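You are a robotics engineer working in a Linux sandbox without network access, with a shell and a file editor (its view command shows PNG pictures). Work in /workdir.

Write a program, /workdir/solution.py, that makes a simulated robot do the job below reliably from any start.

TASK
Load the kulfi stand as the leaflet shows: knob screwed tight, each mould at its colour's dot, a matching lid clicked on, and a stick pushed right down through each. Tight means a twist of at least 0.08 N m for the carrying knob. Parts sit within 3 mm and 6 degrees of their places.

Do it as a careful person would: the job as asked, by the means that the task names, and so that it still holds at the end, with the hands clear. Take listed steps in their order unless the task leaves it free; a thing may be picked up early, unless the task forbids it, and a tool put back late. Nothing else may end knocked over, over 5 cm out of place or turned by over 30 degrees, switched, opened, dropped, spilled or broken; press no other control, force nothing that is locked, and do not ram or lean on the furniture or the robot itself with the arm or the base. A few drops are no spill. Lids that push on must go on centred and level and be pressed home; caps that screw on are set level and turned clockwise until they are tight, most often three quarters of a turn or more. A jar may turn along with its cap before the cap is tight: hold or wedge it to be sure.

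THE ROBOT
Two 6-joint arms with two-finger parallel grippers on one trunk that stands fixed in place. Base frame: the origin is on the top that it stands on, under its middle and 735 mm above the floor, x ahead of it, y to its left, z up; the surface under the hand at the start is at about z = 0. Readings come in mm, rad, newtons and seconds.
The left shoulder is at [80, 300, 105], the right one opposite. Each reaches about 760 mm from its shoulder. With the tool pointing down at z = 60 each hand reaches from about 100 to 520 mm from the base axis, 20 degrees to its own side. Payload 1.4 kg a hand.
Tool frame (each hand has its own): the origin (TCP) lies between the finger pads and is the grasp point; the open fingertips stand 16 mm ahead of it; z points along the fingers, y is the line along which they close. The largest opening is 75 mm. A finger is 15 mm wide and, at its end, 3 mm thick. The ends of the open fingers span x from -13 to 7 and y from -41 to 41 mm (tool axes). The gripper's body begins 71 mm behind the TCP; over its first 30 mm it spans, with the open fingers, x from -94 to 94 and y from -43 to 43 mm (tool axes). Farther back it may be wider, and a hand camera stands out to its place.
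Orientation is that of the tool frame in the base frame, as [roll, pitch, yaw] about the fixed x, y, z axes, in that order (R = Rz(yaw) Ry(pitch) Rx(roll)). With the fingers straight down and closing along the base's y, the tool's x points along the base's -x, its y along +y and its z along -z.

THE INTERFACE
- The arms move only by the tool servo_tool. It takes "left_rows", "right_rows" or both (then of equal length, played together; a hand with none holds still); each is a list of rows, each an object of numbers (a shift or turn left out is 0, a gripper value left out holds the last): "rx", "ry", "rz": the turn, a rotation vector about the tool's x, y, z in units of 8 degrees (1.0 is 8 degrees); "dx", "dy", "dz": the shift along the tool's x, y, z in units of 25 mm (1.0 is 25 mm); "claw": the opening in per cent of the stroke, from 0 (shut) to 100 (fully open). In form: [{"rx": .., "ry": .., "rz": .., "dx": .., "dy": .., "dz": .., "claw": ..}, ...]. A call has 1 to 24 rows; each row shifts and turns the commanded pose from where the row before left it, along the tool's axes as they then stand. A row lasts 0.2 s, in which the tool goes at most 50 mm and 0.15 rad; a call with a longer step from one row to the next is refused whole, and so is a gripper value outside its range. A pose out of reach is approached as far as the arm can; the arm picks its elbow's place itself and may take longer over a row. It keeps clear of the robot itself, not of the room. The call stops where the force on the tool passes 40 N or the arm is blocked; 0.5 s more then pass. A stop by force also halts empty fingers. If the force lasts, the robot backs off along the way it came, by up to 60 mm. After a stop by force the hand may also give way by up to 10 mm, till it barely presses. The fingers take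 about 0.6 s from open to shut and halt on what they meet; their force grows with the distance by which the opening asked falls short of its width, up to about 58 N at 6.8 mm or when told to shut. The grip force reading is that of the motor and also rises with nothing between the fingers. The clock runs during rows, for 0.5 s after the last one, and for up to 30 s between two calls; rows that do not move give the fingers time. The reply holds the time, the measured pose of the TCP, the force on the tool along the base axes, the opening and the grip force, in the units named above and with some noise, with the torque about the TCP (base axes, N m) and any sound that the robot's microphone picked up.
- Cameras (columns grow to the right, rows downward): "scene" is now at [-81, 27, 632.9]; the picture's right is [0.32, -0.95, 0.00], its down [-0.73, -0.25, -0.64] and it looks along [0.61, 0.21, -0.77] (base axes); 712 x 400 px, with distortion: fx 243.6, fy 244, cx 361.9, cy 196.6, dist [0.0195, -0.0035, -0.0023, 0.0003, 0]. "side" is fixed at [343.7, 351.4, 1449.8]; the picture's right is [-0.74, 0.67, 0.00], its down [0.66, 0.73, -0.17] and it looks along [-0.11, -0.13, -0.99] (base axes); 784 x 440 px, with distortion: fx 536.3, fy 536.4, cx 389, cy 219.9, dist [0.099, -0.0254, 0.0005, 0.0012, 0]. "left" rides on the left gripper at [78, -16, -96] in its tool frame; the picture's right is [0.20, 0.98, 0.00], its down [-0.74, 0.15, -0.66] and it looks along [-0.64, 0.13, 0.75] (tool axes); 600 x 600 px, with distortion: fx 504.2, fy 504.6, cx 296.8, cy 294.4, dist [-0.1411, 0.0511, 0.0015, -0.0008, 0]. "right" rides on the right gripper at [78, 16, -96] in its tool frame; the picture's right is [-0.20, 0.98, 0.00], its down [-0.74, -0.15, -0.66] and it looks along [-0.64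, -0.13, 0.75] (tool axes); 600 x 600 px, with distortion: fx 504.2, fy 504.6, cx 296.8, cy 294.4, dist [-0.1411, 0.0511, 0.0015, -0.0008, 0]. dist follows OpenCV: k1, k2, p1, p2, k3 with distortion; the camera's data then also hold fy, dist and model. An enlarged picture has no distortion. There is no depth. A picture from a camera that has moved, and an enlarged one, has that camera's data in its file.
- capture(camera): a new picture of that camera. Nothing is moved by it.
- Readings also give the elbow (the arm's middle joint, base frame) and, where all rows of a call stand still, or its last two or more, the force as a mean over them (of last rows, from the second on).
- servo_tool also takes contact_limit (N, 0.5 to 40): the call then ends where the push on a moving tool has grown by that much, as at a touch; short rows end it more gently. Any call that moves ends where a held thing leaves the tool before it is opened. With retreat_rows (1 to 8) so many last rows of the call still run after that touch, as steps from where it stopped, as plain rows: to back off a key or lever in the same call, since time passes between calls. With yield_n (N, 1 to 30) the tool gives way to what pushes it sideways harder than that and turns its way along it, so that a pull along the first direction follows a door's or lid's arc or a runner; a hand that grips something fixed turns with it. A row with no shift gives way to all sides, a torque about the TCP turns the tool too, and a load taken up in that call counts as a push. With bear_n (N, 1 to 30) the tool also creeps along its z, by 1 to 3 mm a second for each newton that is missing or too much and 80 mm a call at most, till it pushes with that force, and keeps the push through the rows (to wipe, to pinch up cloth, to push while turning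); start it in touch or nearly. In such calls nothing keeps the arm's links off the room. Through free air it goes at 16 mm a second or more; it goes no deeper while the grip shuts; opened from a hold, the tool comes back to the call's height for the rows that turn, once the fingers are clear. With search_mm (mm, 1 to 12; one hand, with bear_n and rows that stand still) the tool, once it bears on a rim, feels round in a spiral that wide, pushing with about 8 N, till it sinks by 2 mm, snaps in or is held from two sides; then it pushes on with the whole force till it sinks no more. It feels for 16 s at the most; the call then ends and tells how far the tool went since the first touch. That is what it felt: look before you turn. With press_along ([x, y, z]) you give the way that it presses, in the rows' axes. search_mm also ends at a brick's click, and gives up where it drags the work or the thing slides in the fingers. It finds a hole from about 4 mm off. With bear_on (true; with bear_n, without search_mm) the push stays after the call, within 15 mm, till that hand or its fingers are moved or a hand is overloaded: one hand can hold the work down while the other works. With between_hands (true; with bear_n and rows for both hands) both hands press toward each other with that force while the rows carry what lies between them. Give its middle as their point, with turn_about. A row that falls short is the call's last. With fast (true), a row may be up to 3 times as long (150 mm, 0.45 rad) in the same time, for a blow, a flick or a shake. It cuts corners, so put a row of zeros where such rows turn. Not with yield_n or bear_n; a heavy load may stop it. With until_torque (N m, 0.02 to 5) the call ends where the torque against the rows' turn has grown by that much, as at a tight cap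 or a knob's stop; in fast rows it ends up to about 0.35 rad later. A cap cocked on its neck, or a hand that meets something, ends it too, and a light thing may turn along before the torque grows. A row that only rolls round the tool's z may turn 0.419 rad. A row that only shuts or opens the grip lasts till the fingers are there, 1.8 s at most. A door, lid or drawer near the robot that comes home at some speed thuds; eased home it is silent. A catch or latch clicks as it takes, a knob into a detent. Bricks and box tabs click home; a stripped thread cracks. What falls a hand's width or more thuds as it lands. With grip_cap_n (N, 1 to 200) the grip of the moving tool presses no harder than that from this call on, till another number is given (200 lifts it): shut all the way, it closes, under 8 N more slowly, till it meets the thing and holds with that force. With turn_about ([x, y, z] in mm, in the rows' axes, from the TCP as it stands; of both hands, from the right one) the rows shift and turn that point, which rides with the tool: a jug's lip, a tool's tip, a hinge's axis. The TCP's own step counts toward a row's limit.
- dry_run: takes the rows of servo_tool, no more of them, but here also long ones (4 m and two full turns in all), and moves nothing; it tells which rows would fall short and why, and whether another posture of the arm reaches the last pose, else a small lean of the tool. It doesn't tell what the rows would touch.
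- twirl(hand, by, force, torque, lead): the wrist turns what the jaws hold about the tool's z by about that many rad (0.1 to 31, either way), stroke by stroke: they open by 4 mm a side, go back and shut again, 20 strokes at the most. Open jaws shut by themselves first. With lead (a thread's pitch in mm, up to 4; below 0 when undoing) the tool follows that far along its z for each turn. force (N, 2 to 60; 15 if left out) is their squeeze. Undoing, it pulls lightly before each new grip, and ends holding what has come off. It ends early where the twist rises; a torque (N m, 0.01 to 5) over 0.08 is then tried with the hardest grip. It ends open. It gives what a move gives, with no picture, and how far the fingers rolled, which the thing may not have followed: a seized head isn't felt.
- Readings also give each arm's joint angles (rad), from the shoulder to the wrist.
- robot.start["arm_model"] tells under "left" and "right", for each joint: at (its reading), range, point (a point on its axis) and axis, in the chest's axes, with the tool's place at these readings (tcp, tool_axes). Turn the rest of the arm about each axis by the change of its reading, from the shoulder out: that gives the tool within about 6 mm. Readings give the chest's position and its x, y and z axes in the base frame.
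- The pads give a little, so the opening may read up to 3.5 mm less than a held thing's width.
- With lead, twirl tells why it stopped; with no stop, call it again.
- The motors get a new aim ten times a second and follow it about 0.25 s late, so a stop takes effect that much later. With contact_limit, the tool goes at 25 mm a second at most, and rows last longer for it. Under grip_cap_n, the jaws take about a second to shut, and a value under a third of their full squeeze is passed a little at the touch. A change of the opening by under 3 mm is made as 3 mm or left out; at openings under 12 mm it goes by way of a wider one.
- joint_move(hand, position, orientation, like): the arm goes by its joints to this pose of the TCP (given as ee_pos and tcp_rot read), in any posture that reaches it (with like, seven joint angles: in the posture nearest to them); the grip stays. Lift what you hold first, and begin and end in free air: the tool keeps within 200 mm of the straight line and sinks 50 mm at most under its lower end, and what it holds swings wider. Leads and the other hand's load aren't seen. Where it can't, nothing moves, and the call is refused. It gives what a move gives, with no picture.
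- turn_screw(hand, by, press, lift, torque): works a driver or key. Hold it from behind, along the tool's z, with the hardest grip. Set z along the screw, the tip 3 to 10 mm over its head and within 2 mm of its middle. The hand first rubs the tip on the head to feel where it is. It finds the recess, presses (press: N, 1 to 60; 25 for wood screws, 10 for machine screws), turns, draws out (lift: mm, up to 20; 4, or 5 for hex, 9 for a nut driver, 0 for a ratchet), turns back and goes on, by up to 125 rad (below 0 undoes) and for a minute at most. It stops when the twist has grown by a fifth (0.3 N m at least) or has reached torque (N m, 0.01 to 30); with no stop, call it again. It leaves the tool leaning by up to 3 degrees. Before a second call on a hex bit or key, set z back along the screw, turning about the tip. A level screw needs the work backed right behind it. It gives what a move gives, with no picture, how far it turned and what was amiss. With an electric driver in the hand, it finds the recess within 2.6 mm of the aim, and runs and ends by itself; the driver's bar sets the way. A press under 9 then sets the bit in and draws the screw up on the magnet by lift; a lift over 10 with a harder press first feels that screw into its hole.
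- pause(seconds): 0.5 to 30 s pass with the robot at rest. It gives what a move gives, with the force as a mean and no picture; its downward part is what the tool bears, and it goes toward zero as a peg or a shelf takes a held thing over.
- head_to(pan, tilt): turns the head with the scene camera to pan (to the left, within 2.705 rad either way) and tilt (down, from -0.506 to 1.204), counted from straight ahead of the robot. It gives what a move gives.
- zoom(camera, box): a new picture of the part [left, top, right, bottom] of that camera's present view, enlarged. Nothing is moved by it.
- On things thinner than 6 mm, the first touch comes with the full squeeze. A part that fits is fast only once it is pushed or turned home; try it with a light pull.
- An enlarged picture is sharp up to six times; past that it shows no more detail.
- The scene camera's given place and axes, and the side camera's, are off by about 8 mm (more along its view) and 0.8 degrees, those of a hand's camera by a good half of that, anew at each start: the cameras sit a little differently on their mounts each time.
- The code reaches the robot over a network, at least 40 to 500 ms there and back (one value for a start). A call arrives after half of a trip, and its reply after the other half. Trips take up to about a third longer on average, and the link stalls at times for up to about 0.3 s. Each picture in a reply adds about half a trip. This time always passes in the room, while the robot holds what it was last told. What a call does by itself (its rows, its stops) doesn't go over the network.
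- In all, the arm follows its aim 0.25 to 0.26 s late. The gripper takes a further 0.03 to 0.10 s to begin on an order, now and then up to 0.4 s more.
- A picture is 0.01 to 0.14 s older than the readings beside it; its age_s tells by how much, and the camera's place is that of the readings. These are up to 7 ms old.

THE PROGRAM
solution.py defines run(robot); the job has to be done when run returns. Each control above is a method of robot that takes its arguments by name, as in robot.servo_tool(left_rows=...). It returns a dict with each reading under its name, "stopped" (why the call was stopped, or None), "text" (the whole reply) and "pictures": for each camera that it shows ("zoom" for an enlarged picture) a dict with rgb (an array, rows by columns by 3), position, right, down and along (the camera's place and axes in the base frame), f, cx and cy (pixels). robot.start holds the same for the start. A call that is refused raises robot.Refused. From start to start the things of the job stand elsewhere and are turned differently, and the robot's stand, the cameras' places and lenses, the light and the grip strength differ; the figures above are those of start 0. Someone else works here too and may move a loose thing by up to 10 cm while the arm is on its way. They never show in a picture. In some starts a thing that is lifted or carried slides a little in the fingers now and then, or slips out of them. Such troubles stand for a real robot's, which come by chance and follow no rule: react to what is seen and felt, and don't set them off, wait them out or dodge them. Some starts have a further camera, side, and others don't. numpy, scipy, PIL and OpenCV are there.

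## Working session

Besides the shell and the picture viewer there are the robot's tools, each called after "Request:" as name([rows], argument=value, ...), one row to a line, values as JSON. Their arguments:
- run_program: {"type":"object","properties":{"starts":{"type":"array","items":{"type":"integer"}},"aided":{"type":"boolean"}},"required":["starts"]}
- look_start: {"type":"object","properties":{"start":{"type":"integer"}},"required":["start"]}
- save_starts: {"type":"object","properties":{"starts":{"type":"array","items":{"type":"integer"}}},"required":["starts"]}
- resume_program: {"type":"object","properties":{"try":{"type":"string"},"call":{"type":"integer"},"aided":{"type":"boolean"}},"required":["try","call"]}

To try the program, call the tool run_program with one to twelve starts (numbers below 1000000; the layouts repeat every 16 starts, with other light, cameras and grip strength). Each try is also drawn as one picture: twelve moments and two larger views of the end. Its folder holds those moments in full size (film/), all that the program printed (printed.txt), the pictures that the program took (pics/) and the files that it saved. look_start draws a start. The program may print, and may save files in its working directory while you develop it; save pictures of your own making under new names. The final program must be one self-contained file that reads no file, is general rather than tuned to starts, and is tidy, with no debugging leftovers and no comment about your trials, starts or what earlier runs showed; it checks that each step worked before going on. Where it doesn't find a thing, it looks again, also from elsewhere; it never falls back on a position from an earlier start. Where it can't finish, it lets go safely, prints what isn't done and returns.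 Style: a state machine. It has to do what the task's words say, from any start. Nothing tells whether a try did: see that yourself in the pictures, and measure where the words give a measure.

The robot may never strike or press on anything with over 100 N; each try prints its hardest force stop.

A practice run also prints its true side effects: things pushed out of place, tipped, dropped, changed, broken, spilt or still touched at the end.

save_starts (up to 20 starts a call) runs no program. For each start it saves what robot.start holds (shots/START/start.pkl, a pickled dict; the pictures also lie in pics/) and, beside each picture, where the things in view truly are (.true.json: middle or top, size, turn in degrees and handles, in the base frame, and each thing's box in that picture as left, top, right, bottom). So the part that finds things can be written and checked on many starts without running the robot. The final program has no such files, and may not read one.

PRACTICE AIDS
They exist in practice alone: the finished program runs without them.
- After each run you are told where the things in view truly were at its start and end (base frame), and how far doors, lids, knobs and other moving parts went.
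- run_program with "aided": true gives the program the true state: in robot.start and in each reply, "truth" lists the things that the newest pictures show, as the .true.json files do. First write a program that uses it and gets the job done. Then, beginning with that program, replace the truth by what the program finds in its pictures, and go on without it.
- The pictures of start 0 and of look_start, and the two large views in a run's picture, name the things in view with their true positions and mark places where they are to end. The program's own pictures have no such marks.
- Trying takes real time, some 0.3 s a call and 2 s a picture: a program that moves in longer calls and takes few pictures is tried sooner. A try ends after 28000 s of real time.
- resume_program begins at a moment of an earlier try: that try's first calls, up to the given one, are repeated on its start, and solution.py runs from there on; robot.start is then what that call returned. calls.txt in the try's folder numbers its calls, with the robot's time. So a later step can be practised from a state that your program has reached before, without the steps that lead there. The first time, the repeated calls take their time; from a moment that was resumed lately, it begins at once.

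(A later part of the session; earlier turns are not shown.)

```bash
cd /workdir && cat src/h_hand.py
```

```text
# ---------------------------------------------------------------- taking and setting down

@dataclass
class Grip:
    """How a part is taken: the point of its axis at height comes to the point pad of the tool."""

    height: float
    pad: tuple
    width: float
    play: float         # how much wider the fingers are opened
    force: float
    hover: float        # how far above it the hand first looks
    lift: float
    tilt: float = 0.0   # degrees between the fingers and the part's axis
    cost: float = 0.0

    @property
    def hold(self):
        axes = tool_frame(0, self.tilt * DEG).T
        return Pose(self.pad - axes[:, 2] * self.height, axes)


AWKWARD = 200           # the least cost of a grip that serves to pick a part up, but not to fit it
STEEPEST = 62           # the greatest tilt of a grip with which a part can be stood up


def grips(usual, tilts, waists, depths):
    """The usual grip at its tilts, and then grips for a fallen part at each (height, width) of waists."""
    found = [replace(usual, tilt=tilt, cost=8 * rank) for rank, tilt in enumerate(tilts)]
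    for (rank, (height, width)), depth, play, side, tilt in product(
            enumerate(waists), depths, (usual.play, 8), (1, -1),
            (8, 25, 40, 45, 52, 60, 75, 90, 105, 120, 135, 150, 170)):
        regrips = (tilt > STEEPEST) + (tilt > 140)
        cost = (AWKWARD + 25 * rank + 8 * (depth - depths[0]) + 6 * min(usual.play - play, 10)
                + (300 * regrips or max(tilt - 40, 0)))
        found.append(replace(usual, height=height, width=width, pad=(0, 0, depth), play=play, tilt=side * tilt, cost=cost))
    return sorted(found, key=lambda grip: grip.cost)


GRIPS = {
    KNOB: grips(Grip(19.5, (0, 0, 0), 28.7, 17, 30, 45, 30), (0,), [(25, 28.7), (8, 16)], (4, 11)),
    MOULD: grips(Grip(81, (-2, 0, 0), 41.6, 16, 30, 40, 50), (20, 25, 15),
                 [(81, 41.6), (60, 40), (40, 36), (18, 31)], (0, 7)),
    LID: grips(Grip(7.5, (0.5, 0, 12.5), 49, 14, 40, 40, 35), (12, 18, 6, 24, 0), [(7, 49)], (7, 12.5)),
    STICK: grips(Grip(96, (-2, 0, 0), 7, 33, 50, 36, 45), (26, 30, 22),
                 [(90, 7), (106, 7), (74, 7), (58, 7)], (6, 13, 15))}
SPINS = turn(np.outer(np.arange(0, 360, 7.5) * DEG, UP))


def tool_for(hold, pose):
    """The TCP and tool axes that bring a part with this hold to this pose."""
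    frame = pose.frame @ hold.frame.T
    return pose.origin - frame @ hold.origin, frame


def over(tcp, frame, rise):
    """The tool pose from which the fingers come down by rise without moving along their closing line."""
    closing = frame[..., 1]
    return tcp + unit(UP - closing * closing[..., 2:] + 1e-9) * rise, frame


class Hands:
    """Takes parts and sets them down, with a look before and after each step."""

    def __init__(self, room, eyes):
        self.room, self.eyes, self.right = room, eyes, eyes.arms[1]

    def rate(self, arm, part, tcp, frames, rise, opening, ignore, floor):
        """A cost for coming down on each tool pose from rise above it; infinite where it can't be done.

        After setbacks with the part the costs are shaken, so that the next try goes another way.
        """
        cost = arm.random.uniform(0, 40 * min(part.setbacks, 3), len(tcp))
        postures, slack = arm.postures(*over(tcp, frames, rise * np.array([0, 0.3, 0.65, 1])[:, None, None]))
        slack = slack.min(0)
        free = np.where(slack > -np.inf, 14.0, -np.inf)
        for q in postures:
            able = free > -2
            if able.any():
                free[able] = np.minimum(free[able], arm.clearance(q[able], opening, ignore, False, floor))
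        cost += np.interp(free, [-2, 1, 14], [500, 65, 0]) + np.interp(slack, [-0.1, 0, 0.12], [180, 30, 0])
        cost += arm.effort(postures[-1], arm.posture) / 60 + np.abs(postures[0][:, 5]) * 8
        return np.where(free > -2, cost, np.inf)

    def plan_grip(self, arm, part, pose, limit=np.inf):
        """The cost of taking the part from a pose, the best grip, and the part's pose spun to suit it."""
        best, poses = (limit, None, pose), [pose]
        if part.shape is STICK and lean(pose.axis) > 20 * DEG:
            poses.append(flipped(STICK, pose))
        on_table = pose.world(part.shape.hull)[:, 2].min() < BOARD / 2
        for grip, pose in product(GRIPS[part.shape], poses):
            point, frames = pose.at(grip.height), pose.frame @ SPINS @ grip.hold.frame.T
            cost = grip.cost + 200 * np.abs(frames[:, 2, 1])
            spins = np.flatnonzero((cost < best[0]) & (frames[:, 2, 2] < -0.5) & (np.abs(frames[:, 2, 1]) < 0.65))
            if not len(spins):
                continue
            frames, opening, floor = frames[spins], grip.width + grip.play, 0.0 if on_table and point[2] < 45 else BOARD
            tcp = point - frames @ grip.pad
            cost = cost[spins] + self.rate(arm, part, tcp, frames, grip.hover, opening, [part], floor)
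            if cost.min() < best[0]:
                cost += 3 * (12 - arm.sight(tcp, frames, point, [part])).clip(0, 15)
                if floor == 0:
                    tips = tcp[:, None] + np.array([[0, 1, 0], [0, -1, 0]]) * (opening / 2 + 2) @ frames.mT
                    cost += 6 * (10 - self.room.elbow_room(tips).min(1).clip(0, 10))
            if cost.min() < best[0]:
                best = cost.min(), grip, Pose(pose.origin, pose.frame @ SPINS[spins[cost.argmin()]])
        return best

    def glance(self, arm, part, radius, spread, view=None):
        """Measure a part afresh with the hand camera; returns whether it was seen."""
        shape = part.shape
        view = view or arm.look(part.pose.world(shape.middle), 2 * max(shape.radius, shape.height / 2.4) + 2 * radius + 25)
        pose = self.eyes.measure(view, part, radius, spread)
        if pose:
            part.pose = aligned(pose, part.pose.frame)
        return pose is not None

    def sight(self, arm, part, radius, spread):
        if not self.glance(arm, part, radius, spread):
            if part.ring is None:
                part.lose()
            raise Trouble(f"the {part} is not seen where it was")

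    def glance_fitted(self, arm, part):
        """Measure a part in the stand against the stand; returns whether it was seen."""
        view = self.eyes.register(arm, part.pose.at(part.shape.height - 12))
        return self.glance(arm, part, 4, (2, 1.5, 1 * DEG) if part.done else (3, 4, 2 * DEG), view)

    def take(self, arm, part, lift=True):
        for _ in range(8):
            cost, grip, expected = self.plan_grip(arm, part, part.pose)
            LOG('plan_grip', str(part), 'cost', cost, grip and (grip.height, grip.pad[2], grip.tilt, grip.play))  #dev
            if grip is None:
                raise Trouble(f"the {arm.hand} hand cannot get at the {part}")
            part.pose = expected
            arm.travel(arm.postures(*over(*tool_for(grip.hold, expected), grip.hover))[0], grip.width + grip.play)
            self.sight(arm, part, 20, self.eyes.resting(part, 6))
            if gap(part.pose.origin, expected.origin) < 8 and arm.allows(*tool_for(grip.hold, part.pose)):
                break
        arm.settle(*over(*tool_for(grip.hold, part.pose), grip.hover * 0.7), within=2)
        arm.creep(*tool_for(grip.hold, part.pose))
        self.sight(arm, part, 4, self.eyes.resting(part, 2))
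        tcp, frame = tool_for(grip.hold, part.pose)
        LOG('take off', (tcp - arm.pose[0]) @ frame)  #dev
        if np.linalg.norm(tcp - arm.pose[0]) > 9:
            raise Trouble(f"the hand was stopped short of the {part}")
        arm.settle(tcp, frame, within=1)
        self.grasp(arm, part, grip)
        if lift:
            part.ring = None
            arm.creep(tcp + (part.pose.axis if lean(part.pose.axis) < 30 * DEG else UP) * grip.lift, frame)
            self.inspect(arm)

    def grasp(self, arm, part, grip):
        tool = Pose(*arm.pose)
        arm.jaws(0, grip_cap_n=grip.force)
        if not 0.8 * grip.width - 2.5 < arm.opening < 2 * part.shape.radius + 3:
            arm.jaws(grip.width + grip.play)
            raise Trouble(f"the fingers did not close on the {part}")
        arm.load, arm.grip = part, grip
        arm.hold = Pose(tool.local(part.pose.origin), tool.frame.T @ part.pose.frame)
        arm.hold.origin[1] -= arm.hold.at(grip.height)[1]

    def inspect(self, arm, view=None):
        """Measure how the part lies in the fingers; it may have slid down or swung in them."""
        part, tool = arm.load, Pose(*arm.pose)
        shape, expected, best = part.shape, part.pose, None
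        view = view or arm.look(expected.world(shape.middle), 2 * max(shape.radius, shape.height / 2.4) + 40)
        spread = (1.0, 2.5, 1.5 * DEG) if shape is STICK else (3, 3, 4 * DEG)
        for swung in (0, -10, 10, -20, 20, -32, 32, -45, 45):
            if best is None or best.support < 0.6:
                pivot, rotation = expected.at(arm.grip.height), turn(tool.frame[:, 1] * swung * DEG)
                part.pose = Pose(pivot + rotation @ (expected.origin - pivot), rotation @ expected.frame)
                pose = self.eyes.measure(view, part, 3, spread, np.arange(-12, 28, 2))
                best = pose if pose and (best is None or pose.support > best.support + 0.05) else best
        part.pose = aligned(best, expected.frame) if best else expected
        if best is None:
            raise Trouble(f"the {part} is not seen in the fingers")
        arm.hold = Pose(tool.local(part.pose.origin), tool.frame.T @ part.pose.frame)
        LOG('hold', arm.hold.at(arm.grip.height), arm.hold.axis / DEG)  #dev

    def plan_bring(self, arm, target, hover, ignore):
        """The cost of bringing the held part down on a pose, and the posture at hover above it."""
        frames = target.frame @ SPINS @ arm.hold.frame.T
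        tcp = target.origin - frames @ arm.hold.origin
        cost = self.rate(arm, arm.load, tcp, frames, hover, arm.grip.width + 12, ignore, 0.0)
        for rise in (hover, 0):
            point = target.at(max(rise * 0.7, arm.load.shape.height - 12))
            cost += 2.5 * (18 - arm.sight(tcp + UP * rise, frames, point, [STAND, *ignore])).clip(0, 25)
        cost += 400 * np.abs(frames[:, 2, 1])
        return cost.min(), arm.postures(tcp[cost.argmin()] + UP * hover, frames[cost.argmin()])[0]

    def aim(self, arm, target):
        """The tool pose that brings the held part to the target without spinning it."""
        return tool_for(arm.hold, aligned(target, arm.load.pose.frame))

    def enter(self, arm, ring, mouth, until):
        """Centre the held part by sight at mouth above its seat, and lower it to until above it."""
        part, room = arm.load, self.room
        arm.settle(*self.aim(arm, room.seat(part.shape, ring).raised(mouth + 4)), within=2.5)
        for attempt in range(8):
            self.inspect(arm, self.eyes.register(arm, part.pose.at(min(part.shape.height / 2, 25))))
            seat = room.seat(part.shape, ring)
            LOG('centre', seat.local(part.pose.origin), lean(part.pose.axis) / DEG)  #dev
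            if gap(seat.at(mouth), part.pose.origin) < 0.7 + 0.1 * attempt:
                break
            arm.nudge(*self.aim(arm, seat.raised(mouth + 3)))
        arm.creep(*self.aim(arm, seat.raised(until)))
        for feel in (False, True):
            if feel:
                arm.push(-seat.axis, 10, search_mm=4)
            self.inspect(arm)
            LOG('entered', seat.local(part.pose.origin))  #dev
            if seat.local(part.pose.origin)[2] < mouth - 3:
                part.ring = ring
                return
        raise Trouble(f"the {part} did not go in")

    def twist(self, arm, arc, weight):
        """Turn the held knob clockwise as far as the wrist goes; returns whether it resisted twice running.

        The hand aims weight mm too low, which holds the stand down.
        """
        stuck = False
        if weight:
            arm.slide(arm.pose[0] - UP * weight, arm.pose[1])
        while (angle := min(arm.reading[5] + 100 * DEG, 170 * DEG)) > 12 * DEG:
            tcp, frame = arm.pose
            stopped = arm.slide(tcp - UP * (angle / (2 * np.pi) + 0.3), turn(-UP * angle) @ frame,
                                arc=arc, until_torque=0.2)
            LOG('stroke', angle_between(frame, arm.pose[1]) / DEG, angle / DEG)  #dev
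            if not stopped:
                break
            if stuck and angle_between(frame, arm.pose[1]) < 10 * DEG:
                return True
            stuck, arc = True, 0.05
        if weight:
            arm.ease_off(-UP)
        return False

    def wind_back(self, arm):
        """Let go of the knob, turn the hand back and take hold again."""
        knob, grip, arm.load = arm.load, arm.grip, None
        arm.jaws(grip.width + grip.play)
        tcp, frame = arm.pose
        arm.slide(tcp, turn(UP * min(85 * DEG - arm.reading[5], 170 * DEG)) @ frame, arc=0.14)
        if not self.glance_fitted(arm, knob):
            raise Trouble("the knob is not seen on the stud")
        arm.settle(knob.pose.at(grip.height), swing(arm.pose[1][:, 2], -self.room.stand.axis) @ arm.pose[1])
        self.grasp(arm, knob, grip)

    def get_clear(self, arm):
        """Raise the hand over everything; it keeps hold of a part that is not in its place yet."""
        arm.check_load(wait=True)
        if arm.load and arm.load.ring is not None:
            arm.ease_off(-UP)
            self.let_go(arm, 5)
        tcp, frame = arm.pose
        heights = np.arange(tcp[2] + 5, 190, 5)[:, None]
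        heights = heights[arm.postures(tcp * [1, 1, 0] + UP * heights, frame)[1] > -np.inf]
        if len(heights):
            arm.creep(tcp * [1, 1, 0] + UP * heights.max(), frame)

    def let_go(self, arm, rise):
        """Open the fingers and draw the hand up off the part."""
        arm.load = None
        arm.jaws(arm.opening + 13)
        tcp, frame = arm.pose
        arm.creep(tcp + UP * rise, frame)

    def lower(self, arm, target):
        """Bring the held part down until it rests, and let go of it."""
        if arm.creep(*self.aim(arm, target)) > 4:
            arm.ease_off(-UP)
        self.let_go(arm, arm.grip.hover)

    def plan_rest(self, arm, place):
        """How best to put the held part on the table: upright if the hold allows, else for a better grip."""
        part, shape = arm.load, arm.load.shape
        for tilt in {KNOB: (0, 72, 180), MOULD: (0, 83.5), LID: (0, 25, 88, 180), STICK: (90,)}[shape]:
            best = 1500, None, None
            for azimuth in np.arange(0, 360, 30 if tilt % 180 else 360) * DEG:
                frame = turn(heading(azimuth) * tilt * DEG)
                way = Pose(place - frame @ shape.middle, frame)
                way = way.raised(-way.world(np.vstack([shape.hull, shape.points]))[:, 2].min())
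                cost, posture = self.plan_bring(arm, way, 20, [])
                if tilt > 45 and cost < best[0]:
                    cost += min(self.plan_grip(taker, part, way, best[0] - cost)[0] for taker in {arm, self.right})
                best = min(best, (cost, way, posture), key=lambda plan: plan[0])
            if best[1]:
                LOG('plan_rest', tilt, best[0])  #dev
                return best[1:]
        return None, None

    def set_down(self, arm, place):
        part = arm.load
        target, posture = self.plan_rest(arm, place)
        if target is None:
            self.abandon(arm, place)
            raise Trouble(f"the {part} could not be set down properly")
        arm.travel(posture)
        self.inspect(arm)
        arm.settle(*self.aim(arm, target.raised(6)), within=1.5)
        self.lower(arm, target.raised(-0.5))
        if lean(target.axis) < 45 * DEG:
            part.pose = aligned(upright(part.pose.origin * [1, 1, 0]), part.pose.frame)
        self.sight(arm, part, 8, (6, 3, 3 * DEG))

    def abandon(self, arm, place):
        """Put a part down by feel alone, when it is not known how it lies in the fingers."""
        part = arm.load
        lowest = part.pose.world(part.shape.hull)[:, 2].min()
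        tcp, frame = arm.pose
        azimuth = np.arctan2(*(place - arm.chain.base)[1::-1])
        axes = tool_frame(azimuth, max(lean(-frame[:, 2]), 10 * DEG))
        arm.travel(arm.postures(place + UP * (tcp[2] - lowest + 40), axes)[0])
        arm.creep(place + UP * 20, axes, touch=16)
        arm.ease_off(-UP)
        self.let_go(arm, 40)
        part.lose()
```

```bash
cd /workdir && cat src/z_job.py; cat dev/devpart.py
```

```text
# ---------------------------------------------------------------- the job

# For each part: how high over its seat it begins to go in, how much higher it is first brought,
# and to what height it is lowered before it is worked home.
ENTRIES = {KNOB: (POST_TOP - KNOB_SEAT, 5, THREAD - 1),
           MOULD: (DECK - MOULD_SEAT, 8, 12),
           LID: (MOULD.height - LID_SEAT, 34, 4),
           STICK: (LID_SEAT + LID.height - STICK_SEAT, 10, 50)}


class Job:
    """The state machine. Each state is a method that returns the next state, or None at the end."""

    PATIENCE = 16       # troubles after which the job is given up

    def __init__(self, robot):
        self.robot, self.room = robot, Room()
        self.left, self.right = self.arms = [Arm(robot, hand, self.room) for hand in ("left", "right")]
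        self.left.other, self.right.other = self.right, self.left
        self.eyes = Eyes(robot, self.room, self.arms)
        self.hands = Hands(self.room, self.eyes)
        self.album, self.hints = [], []
        self.part = self.ring = None        # what is being fitted, and where
        self.calibrated, self.checks, self.troubles = False, 0, 0

    def run(self):
        state = self.survey
        state = RESTORE(self, DEV['snap'])  #dev
        while state:
            SNAP(self, state.__name__)  #dev
            LOG('STATE', state.__name__)  #dev
            if state.__name__ in STOP.split(): return  #dev
            try:
                state = state()
            except (Trouble, self.robot.Refused) as trouble:
                print(f"{state.__name__}: {trouble}")
                LOG('TROUBLE', trouble)  #dev
                self.troubles += 1
                if self.part:
                    self.part.setbacks += 1
                if self.troubles < self.PATIENCE and state != self.finish:
                    state = self.recover if self.calibrated else self.survey
                else:
                    state = self.finish if self.troubles < self.PATIENCE + 3 else self.report

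    # Helpers

    def park(self, arm):
        """Hold the hand high over its own side, out of the other arm's way."""
        side = np.sign(arm.chain.base[1])
        place = arm.chain.base + heading(side * 35 * DEG) * 210 + UP * 205
        if np.linalg.norm(arm.pose[0] - place) > 20:
            arm.travel(arm.postures(place, tool_frame(side * 35 * DEG, 20 * DEG))[0])

    def free_spot(self):
        """A bare spot of the table that both hands reach."""
        places = grid_around(np.array([220.0, 20, 0]), 130, 10)
        reach = np.max([np.linalg.norm(places - arm.chain.base, axis=1) for arm in self.arms], 0)
        held = [arm.load for arm in self.arms]
        free = np.minimum(self.room.elbow_room(places), self.room.distance(places + 10 * UP, held, 80.0) - 15)
        return places[np.argmax(4 * np.minimum(free, 55) - np.maximum(reach, 340) - 0.2 * np.abs(places[:, 0] - 210))]

    def open_rings(self, shape):
        """The places that still lack a part of this shape, the farthest first."""
        rings = [POST] if shape is KNOB else sorted(
            range(6), key=lambda ring: -gap(self.room.stand.world(STAND.rings[ring]), self.right.chain.base))
        return [ring for ring in rings if not (part := self.room.in_ring(shape, ring)) or not part.done]

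    def spare(self, shape, ring):
        """The part for this place: the one that is in it, in a hand, or else nearest; None if there is none."""
        colour = STAND.COLOURS[ring] if shape.colour == "any" else shape.colour
        loose = [part for part in self.room.all(shape) if part.colour == colour and part.ring is None and not part.lost]
        held = [part for part in loose if part in (self.left.load, self.right.load)]
        return self.room.in_ring(shape, ring) or min(
            held or loose, key=lambda part: gap(part.pose.origin, self.right.chain.base), default=None)

    def beneath(self):
        """The parts that the present one goes on or through."""
        below = {LID: [MOULD], STICK: [MOULD, LID]}.get(self.part.shape, [])
        return [self.room.in_ring(shape, self.ring) for shape in below]

    def take_hold(self):
        """Have the present part in the right hand, where it stands in its place."""
        if self.right.load is not self.part:
            self.hands.take(self.right, self.part, lift=False)

    # States

    def survey(self):
        """Find the stand and most parts with the scene camera."""
        eyes, head, room = self.eyes, self.eyes.head, self.room
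        for arm in self.arms:
            tcp, frame = arm.pose
            if tcp[2] < 160:
                outward = unit((tcp - arm.chain.base) * [1, 1, 0])
                arm.slide(tcp + UP * 25, frame)
                arm.slide(tcp * [1, 1, 0] + UP * 185, turn(np.cross(outward, UP) * 14 * DEG) @ frame)
        for arm in self.arms:
            self.park(arm)
        self.robot.head_to(pan=0.2 * np.sin(2.0 * self.troubles), tilt=1.0)
        head.look(np.array([280.0, 0, 0]), 900)
        for y in (-150, 0, -300, 150):
            room.stand = room.stand or eyes.stand_in(head.look(np.array([280.0, y, DECK]), 420), (280, y), 220)
        view = room.stand and head.look(room.stand.origin, 220)
        pose = view and eyes.stand_in(view, room.stand.origin, 30)
        if not pose:
            room.stand = None
            raise Trouble("the stand is not in sight")
        eyes.calibration.sightings = []
        eyes.calibration.add(view, STAND, pose)
        eyes.calibration.solve()
        room.note_fixtures()
        self.album = eyes.overview()
        for shape in (LID, MOULD, KNOB):
            eyes.discover(shape, eyes.resting_leads(self.album, shape, usual=True), self.album, needed=1)
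        room.note_fixtures()
        return self.calibrate

    def calibrate(self):
        """Look at the stand from several sides with each hand, and work out the arms' errors."""
        room, eyes = self.room, self.eyes
        for arm, sides in ((self.right, ((0, 15), (-55, 10), (-30, 30), (30, 32), (65, 12), (20, 5))),
                           (self.left, ((0, 12), (-30, 25), (30, 15)))):
            self.park(arm.other)
            ahead, seen = np.arctan2(*(room.stand.origin - arm.chain.base)[1::-1]), 0
            for side, tilt in sides:
                if eyes.vantage(arm, room.stand.origin, ahead + side * DEG, tilt * DEG):
                    view = arm.look(room.stand.origin + 10 * UP, 200)
                    pose = eyes.stand_in(view, room.stand.origin, 70)
                    if pose:
                        eyes.calibration.add(view, STAND, pose)
                        seen += 1
            if seen < len(sides) / 3:
                raise Trouble(f"the {arm.hand} hand does not see the stand")
        eyes.calibration.solve()
        return self.inventory

    def inventory(self):
        """Look at all parts from near by, and refine the calibration with them."""
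        room, eyes = self.room, self.eyes
        seen = [(view, part, pose) for view in self.album for part in room.parts
                if eyes.in_sight(view, part) and (pose := eyes.measure(view, part, 10, eyes.resting(part, 10)))]
        for view, part, pose in seen:
            eyes.calibration.add(view, part, pose)
        near = []
        for arm, shapes, places in (
                (self.left, (LID, MOULD), ((-40, 210, 0), (-15, 270, 25), (-10, 160, -50), (15, 260, -25),
                                           (35, 290, 20), (55, 170, 45), (10, 220, 60), (-45, 130, -60))),
                (self.right, (KNOB,), ((38, 370, -30), (38, 370, 20), (-10, 190, -45), (-10, 250, 10), (-15, 200, 50)))):
            self.park(arm.other)
            for bearing, reach, side in places:
                point = arm.chain.base + heading(bearing * DEG) * reach + UP * 50
                if eyes.vantage(arm, point, (bearing + side) * DEG):
                    eyes.calibration.add_fingers(arm)
                    near.append(arm.look(point, 400))
                    for part in eyes.review(near[-1], shapes, 25):
                        eyes.calibration.add(near[-1], part, part.pose)
                    eyes.calibration.solve()
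        eyes.calibration.solve(0.7)
        for view in self.album + near:
            camera, state = view.source
            view.eye, view.frame = camera.camera(state, camera.errors)
        for view in self.album:
            room.note_table(view)
        DEV['job'], DEV['views'] = self, near + self.album  #dev
        if 'census' in STOP: return None  #dev
        self.hints = eyes.census(near + self.album)
        room.note_fixtures()
        self.calibrated = True
        TRUTH(self)  #dev
        if DROP == 'drill': return DRILL(self)  #dev
        return self.choose if eyes.complete() else self.search

    def choose(self):
        """Go on with the first step of the leaflet that is not done."""
        self.part, held = None, [arm.load for arm in self.arms]
        for shape, work in ((KNOB, self.screw), (MOULD, self.seat), (LID, self.click), (STICK, self.push)):
            rings = self.open_rings(shape)
            options = [(part, ring) for ring in rings if (part := self.spare(shape, ring))]
            if options:
                self.part, self.ring = min(options, key=lambda option: (
                    option[0] not in held, option[0].setbacks, option[0].ring is None))
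                for arm in self.arms:
                    if arm.load not in (None, self.part):
                        self.hands.set_down(arm, self.free_spot())
                return self.fetch if self.part.ring is None else work
            if rings:
                raise Trouble(f"a {shape.name} is missing")
        self.checks += 1
        return self.check if self.checks < 3 else self.finish

    def fetch(self):
        """Get the part into the right hand, held from above; a far or lying one is set down on the way."""
        part = self.part
        for _ in range(5):
            arm = next((arm for arm in self.arms if arm.load is part), None)
            if arm is None:
                arm = self.right if gap(part.pose.origin, self.right.chain.base) < 430 else self.left
                self.park(arm.other)
                self.hands.take(arm, part)
            if arm is self.right and lean(-arm.hold.axis) < (65 if part.shape is STICK else 38) * DEG:
                return self.insert
            self.hands.set_down(arm, self.free_spot())
        raise Trouble(f"the {part} does not stay upright")

    def insert(self):
        """Bring the held part over its place and start it in."""
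        arm, hands, part = self.right, self.hands, self.part
        mouth, hover, until = ENTRIES[part.shape]
        self.park(self.left)
        hands.bring(arm, self.room.seat(part.shape, self.ring), mouth + hover, self.beneath())
        for support in self.beneath()[-1:]:
            hands.glance_fitted(arm, support)
        hands.enter(arm, self.ring, mouth, until)
        return self.choose

    def screw(self):
        """Turn the knob clockwise, stroke by stroke, until it resists on its shoulder."""
        arm, hands, room, knob = self.right, self.hands, self.room, self.part
        self.take_hold()
        axes = room.stand.frame
        for _ in range(24):
            near, follows = room.offset(knob)[1] < 1.8, angle_between(axes, room.stand.frame) > 5 * DEG
            if hands.twist(arm, 0.05 if near or follows else 0.12, 10 * follows) and room.offset(knob)[1] < 2:
                knob.home = True
                hands.let_go(arm, 20)
                return self.verify
            hands.wind_back(arm)
        raise Trouble("the knob does not get tight")

    def seat(self):
        """Stand the mould down in the middle of its ring."""
        arm, hands, seat = self.right, self.hands, self.room.seat(MOULD, self.ring)
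        if arm.load is None:
            self.take_hold()
            arm.creep(arm.pose[0] + 14 * UP, arm.pose[1])
            hands.inspect(arm, self.eyes.register(arm, self.part.pose.at(45)))
            seat = self.room.seat(MOULD, self.ring)
        arm.settle(*hands.aim(arm, seat.raised(12)), within=0.8)
        hands.lower(arm, seat.raised(-3))
        self.part.home = True
        return self.verify

    def click(self):
        """Press the lid on until it snaps; one that has been pressed twice in its place is on."""
        arm, lid = self.right, self.part
        again = arm.load is None
        self.take_hold()
        for force in (25, 30):
            lid.home = arm.push(-self.room.stand.axis, force) or lid.home
            LOG('after push', lid.home, self.room.offset(lid))  #dev
            if lid.home:
                break
        lid.home = lid.home or again
        self.hands.let_go(arm, 35)
        return self.verify

    def push(self):
        """Push the stick right down."""
        arm, hands, stick = self.right, self.hands, self.part
        self.take_hold()
        for height in (35, 8):
            if self.room.offset(stick)[1] > height:
                arm.creep(*hands.aim(arm, self.room.seat(STICK, self.ring).raised(height)))
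                LOG('lowered', self.room.offset(stick))  #dev
        arm.push(-self.room.stand.axis, 15)
        LOG('after push', self.room.offset(stick))  #dev
        stick.home = True
        hands.let_go(arm, 30)
        return self.verify

    def verify(self):
        """Measure the part that was just let go, if need be from other sides."""
        arm, part = self.right, self.part
        top = part.pose.at(part.shape.height)
        outward = np.arctan2(*(top - self.room.stand.origin)[1::-1])
        for side in (None, 100, -100, 180):
            if side is None or self.eyes.vantage(arm, top, outward + side * DEG, height=top[2] + 60):
                if self.hands.glance_fitted(arm, part):
                    LOG('seated', str(part), part.home, self.room.offset(part))  #dev
                    part.done = part.home and self.room.sits(part, 0.3 * part.setbacks)
                    if part.done:
                        return self.choose
        raise Trouble(f"the {part} is not home")

    def check(self):
        """Look the stand over from three sides, and see what is in it and what has come out of place."""
        arm, eyes, room = self.right, self.eyes, self.room
        self.park(self.left)
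        ahead = np.arctan2(*(room.stand.origin - arm.chain.base)[1::-1])
        views = [eyes.register(arm, room.stand.origin + 50 * UP, 230) for side in (-50, 0, 50)
                 if eyes.vantage(arm, room.stand.origin + 50 * UP, ahead + side * DEG, 25 * DEG, 215.0)]
        eyes.audit(views)
        if not any(self.open_rings(shape) for shape in COUNTS):
            return self.finish
        return self.choose if eyes.complete() else self.search

    def recover(self):
        """Get the hands clear, and make sure of what they hold and of the stand."""
        for arm in self.arms:
            self.hands.get_clear(arm)
        for arm in self.arms:
            try:
                if arm.load:
                    self.hands.inspect(arm)
            except Trouble:
                self.park(arm.other)
                self.hands.abandon(arm, self.free_spot())
        for arm in self.arms:
            self.park(arm)
        self.eyes.relocate()
        return self.check

    def search(self):
        """Look for missing parts with the head, and then from near by, at the likeliest places first."""
        eyes, room = self.eyes, self.room
        for arm in self.arms:
            self.park(arm)
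        overview = eyes.overview()
        last = [part.pose.world(part.shape.middle) * [1, 1, 0] + 25 * UP for part in room.parts if part.lost]
        tour = [np.array([x, y, 25.0]) for x in (160, 320) for y in range(-450, 481, 155)]
        tour.sort(key=lambda place: min((gap(place, other) for other in last), default=-place[1]))
        places, visited = self.hints[:3] + eyes.census(overview)[:3] + last + tour, []
        self.hints = []
        while places and not eyes.complete():
            place = places.pop(0)
            if all(gap(place, other) > 30 for other in visited):
                visited.append(place)
                arm = self.right if place[1] < 60 else self.left
                self.park(arm.other)
                ahead = np.arctan2(*(place - arm.chain.base)[1::-1])
                views = [arm.look(place, 300) for side in (-45, 0, 45) if eyes.vantage(arm, place, ahead + side * DEG)]
                places[:0] = eyes.census(views, overview, place)[:1] if views else []
        if not any(part.done for part in room.parts):
            room.note_fixtures()
        TRUTH(self)  #dev
        if not eyes.complete() and self.part is None and self.troubles > 1:
            return self.finish
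        return self.choose

    def finish(self):
        """Put down what is held, and draw the hands clear."""
        for arm in self.arms:
            self.hands.get_clear(arm)
            if arm.load:
                self.hands.abandon(arm, self.free_spot())
            self.park(arm)
        return self.report

    def report(self):
        """Tell what is not done."""
        left = {shape.name: count - sum(part.done for part in self.room.all(shape)) for shape, count in COUNTS.items()}
        undone = ", ".join(f"{count} x {name}" for name, count in left.items() if count)
        print(f"Not done: {undone}." if undone else "The kulfi stand is loaded.")
        return None


def run(robot):
    Job(robot).run()


# ================================================================ dev only
import os, pickle, time, traceback, glob
np.set_printoptions(precision=2, suppress=True, linewidth=200, legacy='1.25')
DEV = dict(n=0, log=None, shots=0, t0=time.time(), truth=None, time=0)
def LOG(*a):
    if DEV['log'] is None: DEV['log'] = open('log.txt', 'w')
    print('%d|%.0f' % (DEV['n'], DEV['time']), *[round(float(x), 2) if isinstance(x, (float, np.floating)) else x for x in a], file=DEV['log'], flush=True)
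def SHOW(view, items, text, hidden=None, guess=None):
    sh, po = items[0]
    if po is None: LOG('see', text, None); return
    LOG('see', text, 'sup', po.support, po.origin, 'lean', lean(po.axis) / DEG, *(('d', po.world(sh.middle) - guess.world(sh.middle)) if guess else ()))
    if not DEV.get('draw'): return
    im = view.rgb[..., ::-1].copy()
    P, T = visible_outline(view, sh, po, hidden)
    for u in view.project(P): cv2.circle(im, (int(u[0] * 16), int(u[1] * 16)), 16, (255, 0, 0) if sh.name in ('mould', 'lid') else (0, 0, 255), -1, cv2.LINE_AA, 4)
    cv2.putText(im, '%d %s %.2f' % (DEV['n'], text, po.support), (4, 20), 0, 0.7, (0, 255, 255), 2)
    DEV['shots'] += 1; os.makedirs('fits', exist_ok=True); cv2.imwrite('fits/%04d_%03d.jpg' % (DEV['n'], DEV['shots'] % 1000), im)
def TRUTH(job):
    pickle.dump([(s[0].hand if hasattr(s[0],"hand") else "head", s[1], "stand" if s[2] is STAND else (str(s[2]), s[2].shape.height, s[2].pose.origin.copy()), s[3], s[4]) for s in job.eyes.calibration.sightings], open("sight.pkl", "wb"))
    T = list(DEV.get('alltruth', {}).values())
    for p in job.room.parts:
        c = p.pose.world(p.shape.middle); t = min(T, key=lambda t: np.linalg.norm(c - t['centre']), default=None)
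        LOG('part', str(p), c, 'lean', lean(p.pose.axis) / DEG, 'err', c - t['centre'] if t and np.linalg.norm(c - t['centre']) < 30 else None)
def SNAP(job, state):
    room = job.room; P = lambda p: p and (p.origin, p.frame); I = lambda p: room.parts.index(p) if p else None
    start = {k: v for k, v in job.robot.start.items() if k not in ('truth', 'text')}
    start['pictures'] = {k: dict(p, rgb=p['rgb'].shape) for k, p in start['pictures'].items()}
    D = dict(state=state, stand=P(room.stand), parts=[dict(vars(p), shape=p.shape.name, pose=P(p.pose)) for p in room.parts],
             holders=[(b.low, b.high) for b in room.holders], leaflet=room.leaflet, basket=room.basket, bare=np.packbits(room.bare),
             arms=[(a.errors, a.reading, a.opening, I(a.load), P(a.hold), a.random) for a in job.arms], grips=[(a.grip and vars(a.grip), a.barred) for a in job.arms], head=(job.eyes.head.errors, job.eyes.head.stated),
             start=start, part=I(job.part), job={k: v for k, v in vars(job).items() if k in ('ring', 'calibrated', 'checks', 'troubles', 'hints')})
    os.makedirs('snaps', exist_ok=True)
    if not os.path.exists('snaps/%d.pkl' % DEV['n']): pickle.dump(D, open('snaps/%d.pkl' % DEV['n'], 'wb'))
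def RESTORE(job, D):
    if not D: return job.survey
    room = job.room; P = lambda p: p and Pose(*p); S = {s.name: s for s in COUNTS}
    room.stand = P(D['stand']); room.parts = [Part(**dict(p, shape=S[p['shape']], pose=P(p['pose']))) for p in D['parts']]; I = lambda i: None if i is None else room.parts[i]
    room.holders = [Box(*b) for b in D['holders']]; room.leaflet, room.basket = D['leaflet'], D['basket']
    room.bare = np.unpackbits(D['bare'])[:room.bare.size].reshape(room.bare.shape) > 0
    for a, (e, q, o, l, h, r) in zip(job.arms, D['arms']):
        a.correct(e); a.reading, a.opening, a.load, a.hold, a.random = q, o, I(l), P(h), r
    for a, (g, b) in zip(job.arms, D.get('grips', [(None, [])] * 2)): a.grip, a.barred = Grip(**g) if g else a.load and GRIPS[a.load.shape][0], list(b)
    job.eyes.head.errors, job.eyes.head.stated = D['head']; vars(job).update(D['job']); job.part = I(D['part'])
    return getattr(job, BEGIN or D['state'])
def VIEW(v):
    cam, state = v.source
    return dict(rgb=cv2.imencode('.png', v.rgb)[1], f=v.focal, c=v.centre, eye=v.eye, frame=v.frame, hand=getattr(cam, 'hand', None), state=state, opening=getattr(cam, 'opening', 0))
def DRILL(job):
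    room, eyes, hands = job.room, job.eyes, job.hands; rng = np.random.default_rng(int(abs(room.stand.origin[0]) * 100))
    S, L, M = room.all(STICK), room.all(LID), room.all(MOULD); os.makedirs('drill', exist_ok=True); SNAP(job, 'choose'); LOG('DRILL snap')
    for n, part in enumerate(S[:3] + room.all(KNOB) + L + S[3:] + M[:5]):
        arm = job.right if part.shape in (STICK, KNOB) else job.left
        try:
            job.park(arm.other); hands.take(arm, part)
            before = {tuple(t['centre']) for t in arm.reply.get('truth', ())}; claw = 100 * (arm.grip.width + 5) / 75
            if rng.random() < 0.3: arm.load = None; arm.servo([{'claw': claw}]); how = 'lift'
            else:
                goal = room.stand.origin * [1, 1, 0] + heading(rng.uniform(0, 6.3)) * 66 * (part.shape is STICK) + UP * (225 if part.shape is STICK else 165) if arm is job.right else np.array([190., 20, 110 if part.shape is MOULD else 40]) if rng.random() < 0.4 else np.array([215., -70, 165])
                vias = arm.route(arm.postures(goal, tool_frame(np.arctan2(*(goal - arm.chain.base)[1::-1]), (0 if part.shape is KNOB else 26) * DEG))[0], arm.opening)
                rows = arm.rows(vias, 22); k = int(rng.uniform(0.15, 0.95) * len(rows)); arm.load = None; rows[k]['claw'] = claw; arm.servo(rows[:k + 4]); how = 'way'
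            where = arm.pose[0]; part.lose(); r = job.robot.pause(seconds=2)
            hands.get_clear(arm); job.park(arm); over = eyes.overview(); r = job.robot.pause(seconds=0.5)
            new = [t for t in r.get('truth', ()) if tuple(t['centre']) not in before and part.shape.name in t['name'].split()[-1]]
            LOG('DROP', n, str(part), how, where, [(t['centre'], t['tilt']) for t in new])
            seen = [h for h in eyes.glimpses(over) if all(gap(h, o) > 30 for o in DEV.setdefault('old', []))] if part.shape is LID else []
            place = np.array(new[0]['centre']) + rng.normal(0, 12, 3) if new else min(seen, key=lambda h: gap(h, where), default=where)
            place = place * [1, 1, 0] + 25 * UP; DEV.setdefault('old', []).append(place)
            a = job.right if place[1] < 60 else job.left; job.park(a.other); ahead = np.arctan2(*(place - a.chain.base)[1::-1])
            near = [VIEW(a.look(place, 300)) for side in (-45, 0, 45) if eyes.vantage(a, place, ahead + side * DEG)]
            pickle.dump(dict(part=room.parts.index(part), where=where, place=place, truth=new, over=[VIEW(v) for v in over], near=near), open('drill/%02d.pkl' % n, 'wb'))
        except Exception as e:
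            LOG('TROUBLE', traceback.format_exc()[-400:]); arm.load = None; hands.get_clear(arm)
def LOAD(source, first):
    D = pickle.load(open(f'{source}/snaps/{first}.pkl', 'rb'))
    for p in D['start']['pictures'].values(): p['rgb'] = np.zeros(p['rgb'], np.uint8)
    return D
def RECORDS(source):
    f = open(source + '/rec.pkl', 'rb'); old = {}
    while True:
        try: r = pickle.load(f)
        except Exception: break
        old[r[3] if len(r) > 3 else len(old)] = r[:3]
    pics = sorted(glob.glob(source + '/pics/*_zoom.png'), key=lambda f: int(os.path.basename(f).split('_')[0]))
    for n in sorted(old)[::-1]:
        for k, p in old[n][2].get('pictures', {}).items():
            if not os.path.isabs(p['file']): p['file'] = pics.pop() if k == 'zoom' else source + '/' + p['file']
    return old
class Recorder:
    """Logs calls; begins at a snapshot of an earlier try and replays its calls up to `upto`."""
    def __init__(self, robot, source=None, first=0, upto=0):
        self.robot, self.upto, self.old = robot, upto, RECORDS(source) if upto > first else {}
        self.out = open('rec.pkl', 'wb'); self.Refused = getattr(robot, 'Refused', RuntimeError)
        DEV['snap'] = LOAD(source, first) if first else None
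        self.start = DEV['snap']['start'] if first else self.keep('start', {}, self.recall(0) if source else robot.start)
        DEV['n'] = first
    def recall(self, n):
        r = self.old[n][2]
        return dict(r, pictures={k: dict(p, rgb=cv2.imread(p['file'])[..., ::-1].copy()) for k, p in r.get('pictures', {}).items()})
    def keep(self, name, kw, r):
        lean_r = dict(r, pictures={k: dict({a: b for a, b in p.items() if a != 'rgb'}, file=p.get('file') or 'pics/%03d_%s.png' % (DEV['n'], k)) for k, p in (r.get('pictures') or {}).items()})
        pickle.dump((name, kw, lean_r, DEV['n']), self.out); self.out.flush(); return r
    def __getattr__(self, name):
        def call(**kw):
            DEV['n'] += 1
            if DEV['n'] <= self.upto:
                if DEV['n'] not in self.old or self.old[DEV['n']][0] != name: raise SystemExit('replay ends at %d (%s)' % (DEV['n'], name))
                r = self.recall(DEV['n'])
            else: r = getattr(self.robot, name)(**kw)
            DEV['time'] = r.get('time', DEV['time'])
            if name != 'zoom':
                h = 'left' if 'left_rows' in kw or kw.get('hand') == 'left' else 'right'
                extra = [l for l in r['text'].split('\n') if l and not l.startswith(('left_', 'right_', 'time:', 'chest', 'head pan', 'truth', 'left joints allow', 'right joints allow'))]
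                LOG('  ', name[:5], h[0], len(kw.get(h + '_rows', ())), {k: v for k, v in kw.items() if 'rows' not in k} or '', r.get(h + '_ee_pos'), 'F', r.get(h + '_ft_force'), 'T', r.get(h + '_wrist_torque'), 'o', r.get(h + '_opening'), r.get(h + '_grasp_force'), (r.get('stopped') or '')[:70], ' '.join(extra)[:300])
            for t in r.get('truth') or ():
                key = (t['name'], tuple(t['centre']), t.get('tilt'), t.get('turned', t.get('turn', t.get('yaw'))) if 'knob' in t['name'] else '')
                if key not in DEV.setdefault('known', set()) and DEV['n'] > 12: LOG('     truth', *key)
                DEV['known'].add(key); DEV.setdefault('alltruth', {})[key[:2]] = t
            return self.keep(name, kw, r)
        return call
_run = run
def run(robot):
    try: _run(Recorder(robot, *RESUME))
    except Exception: LOG(traceback.format_exc()); print(traceback.format_exc()[-500:])
    LOG('END real', time.time() - DEV['t0'], 'cpu', time.process_time())
```

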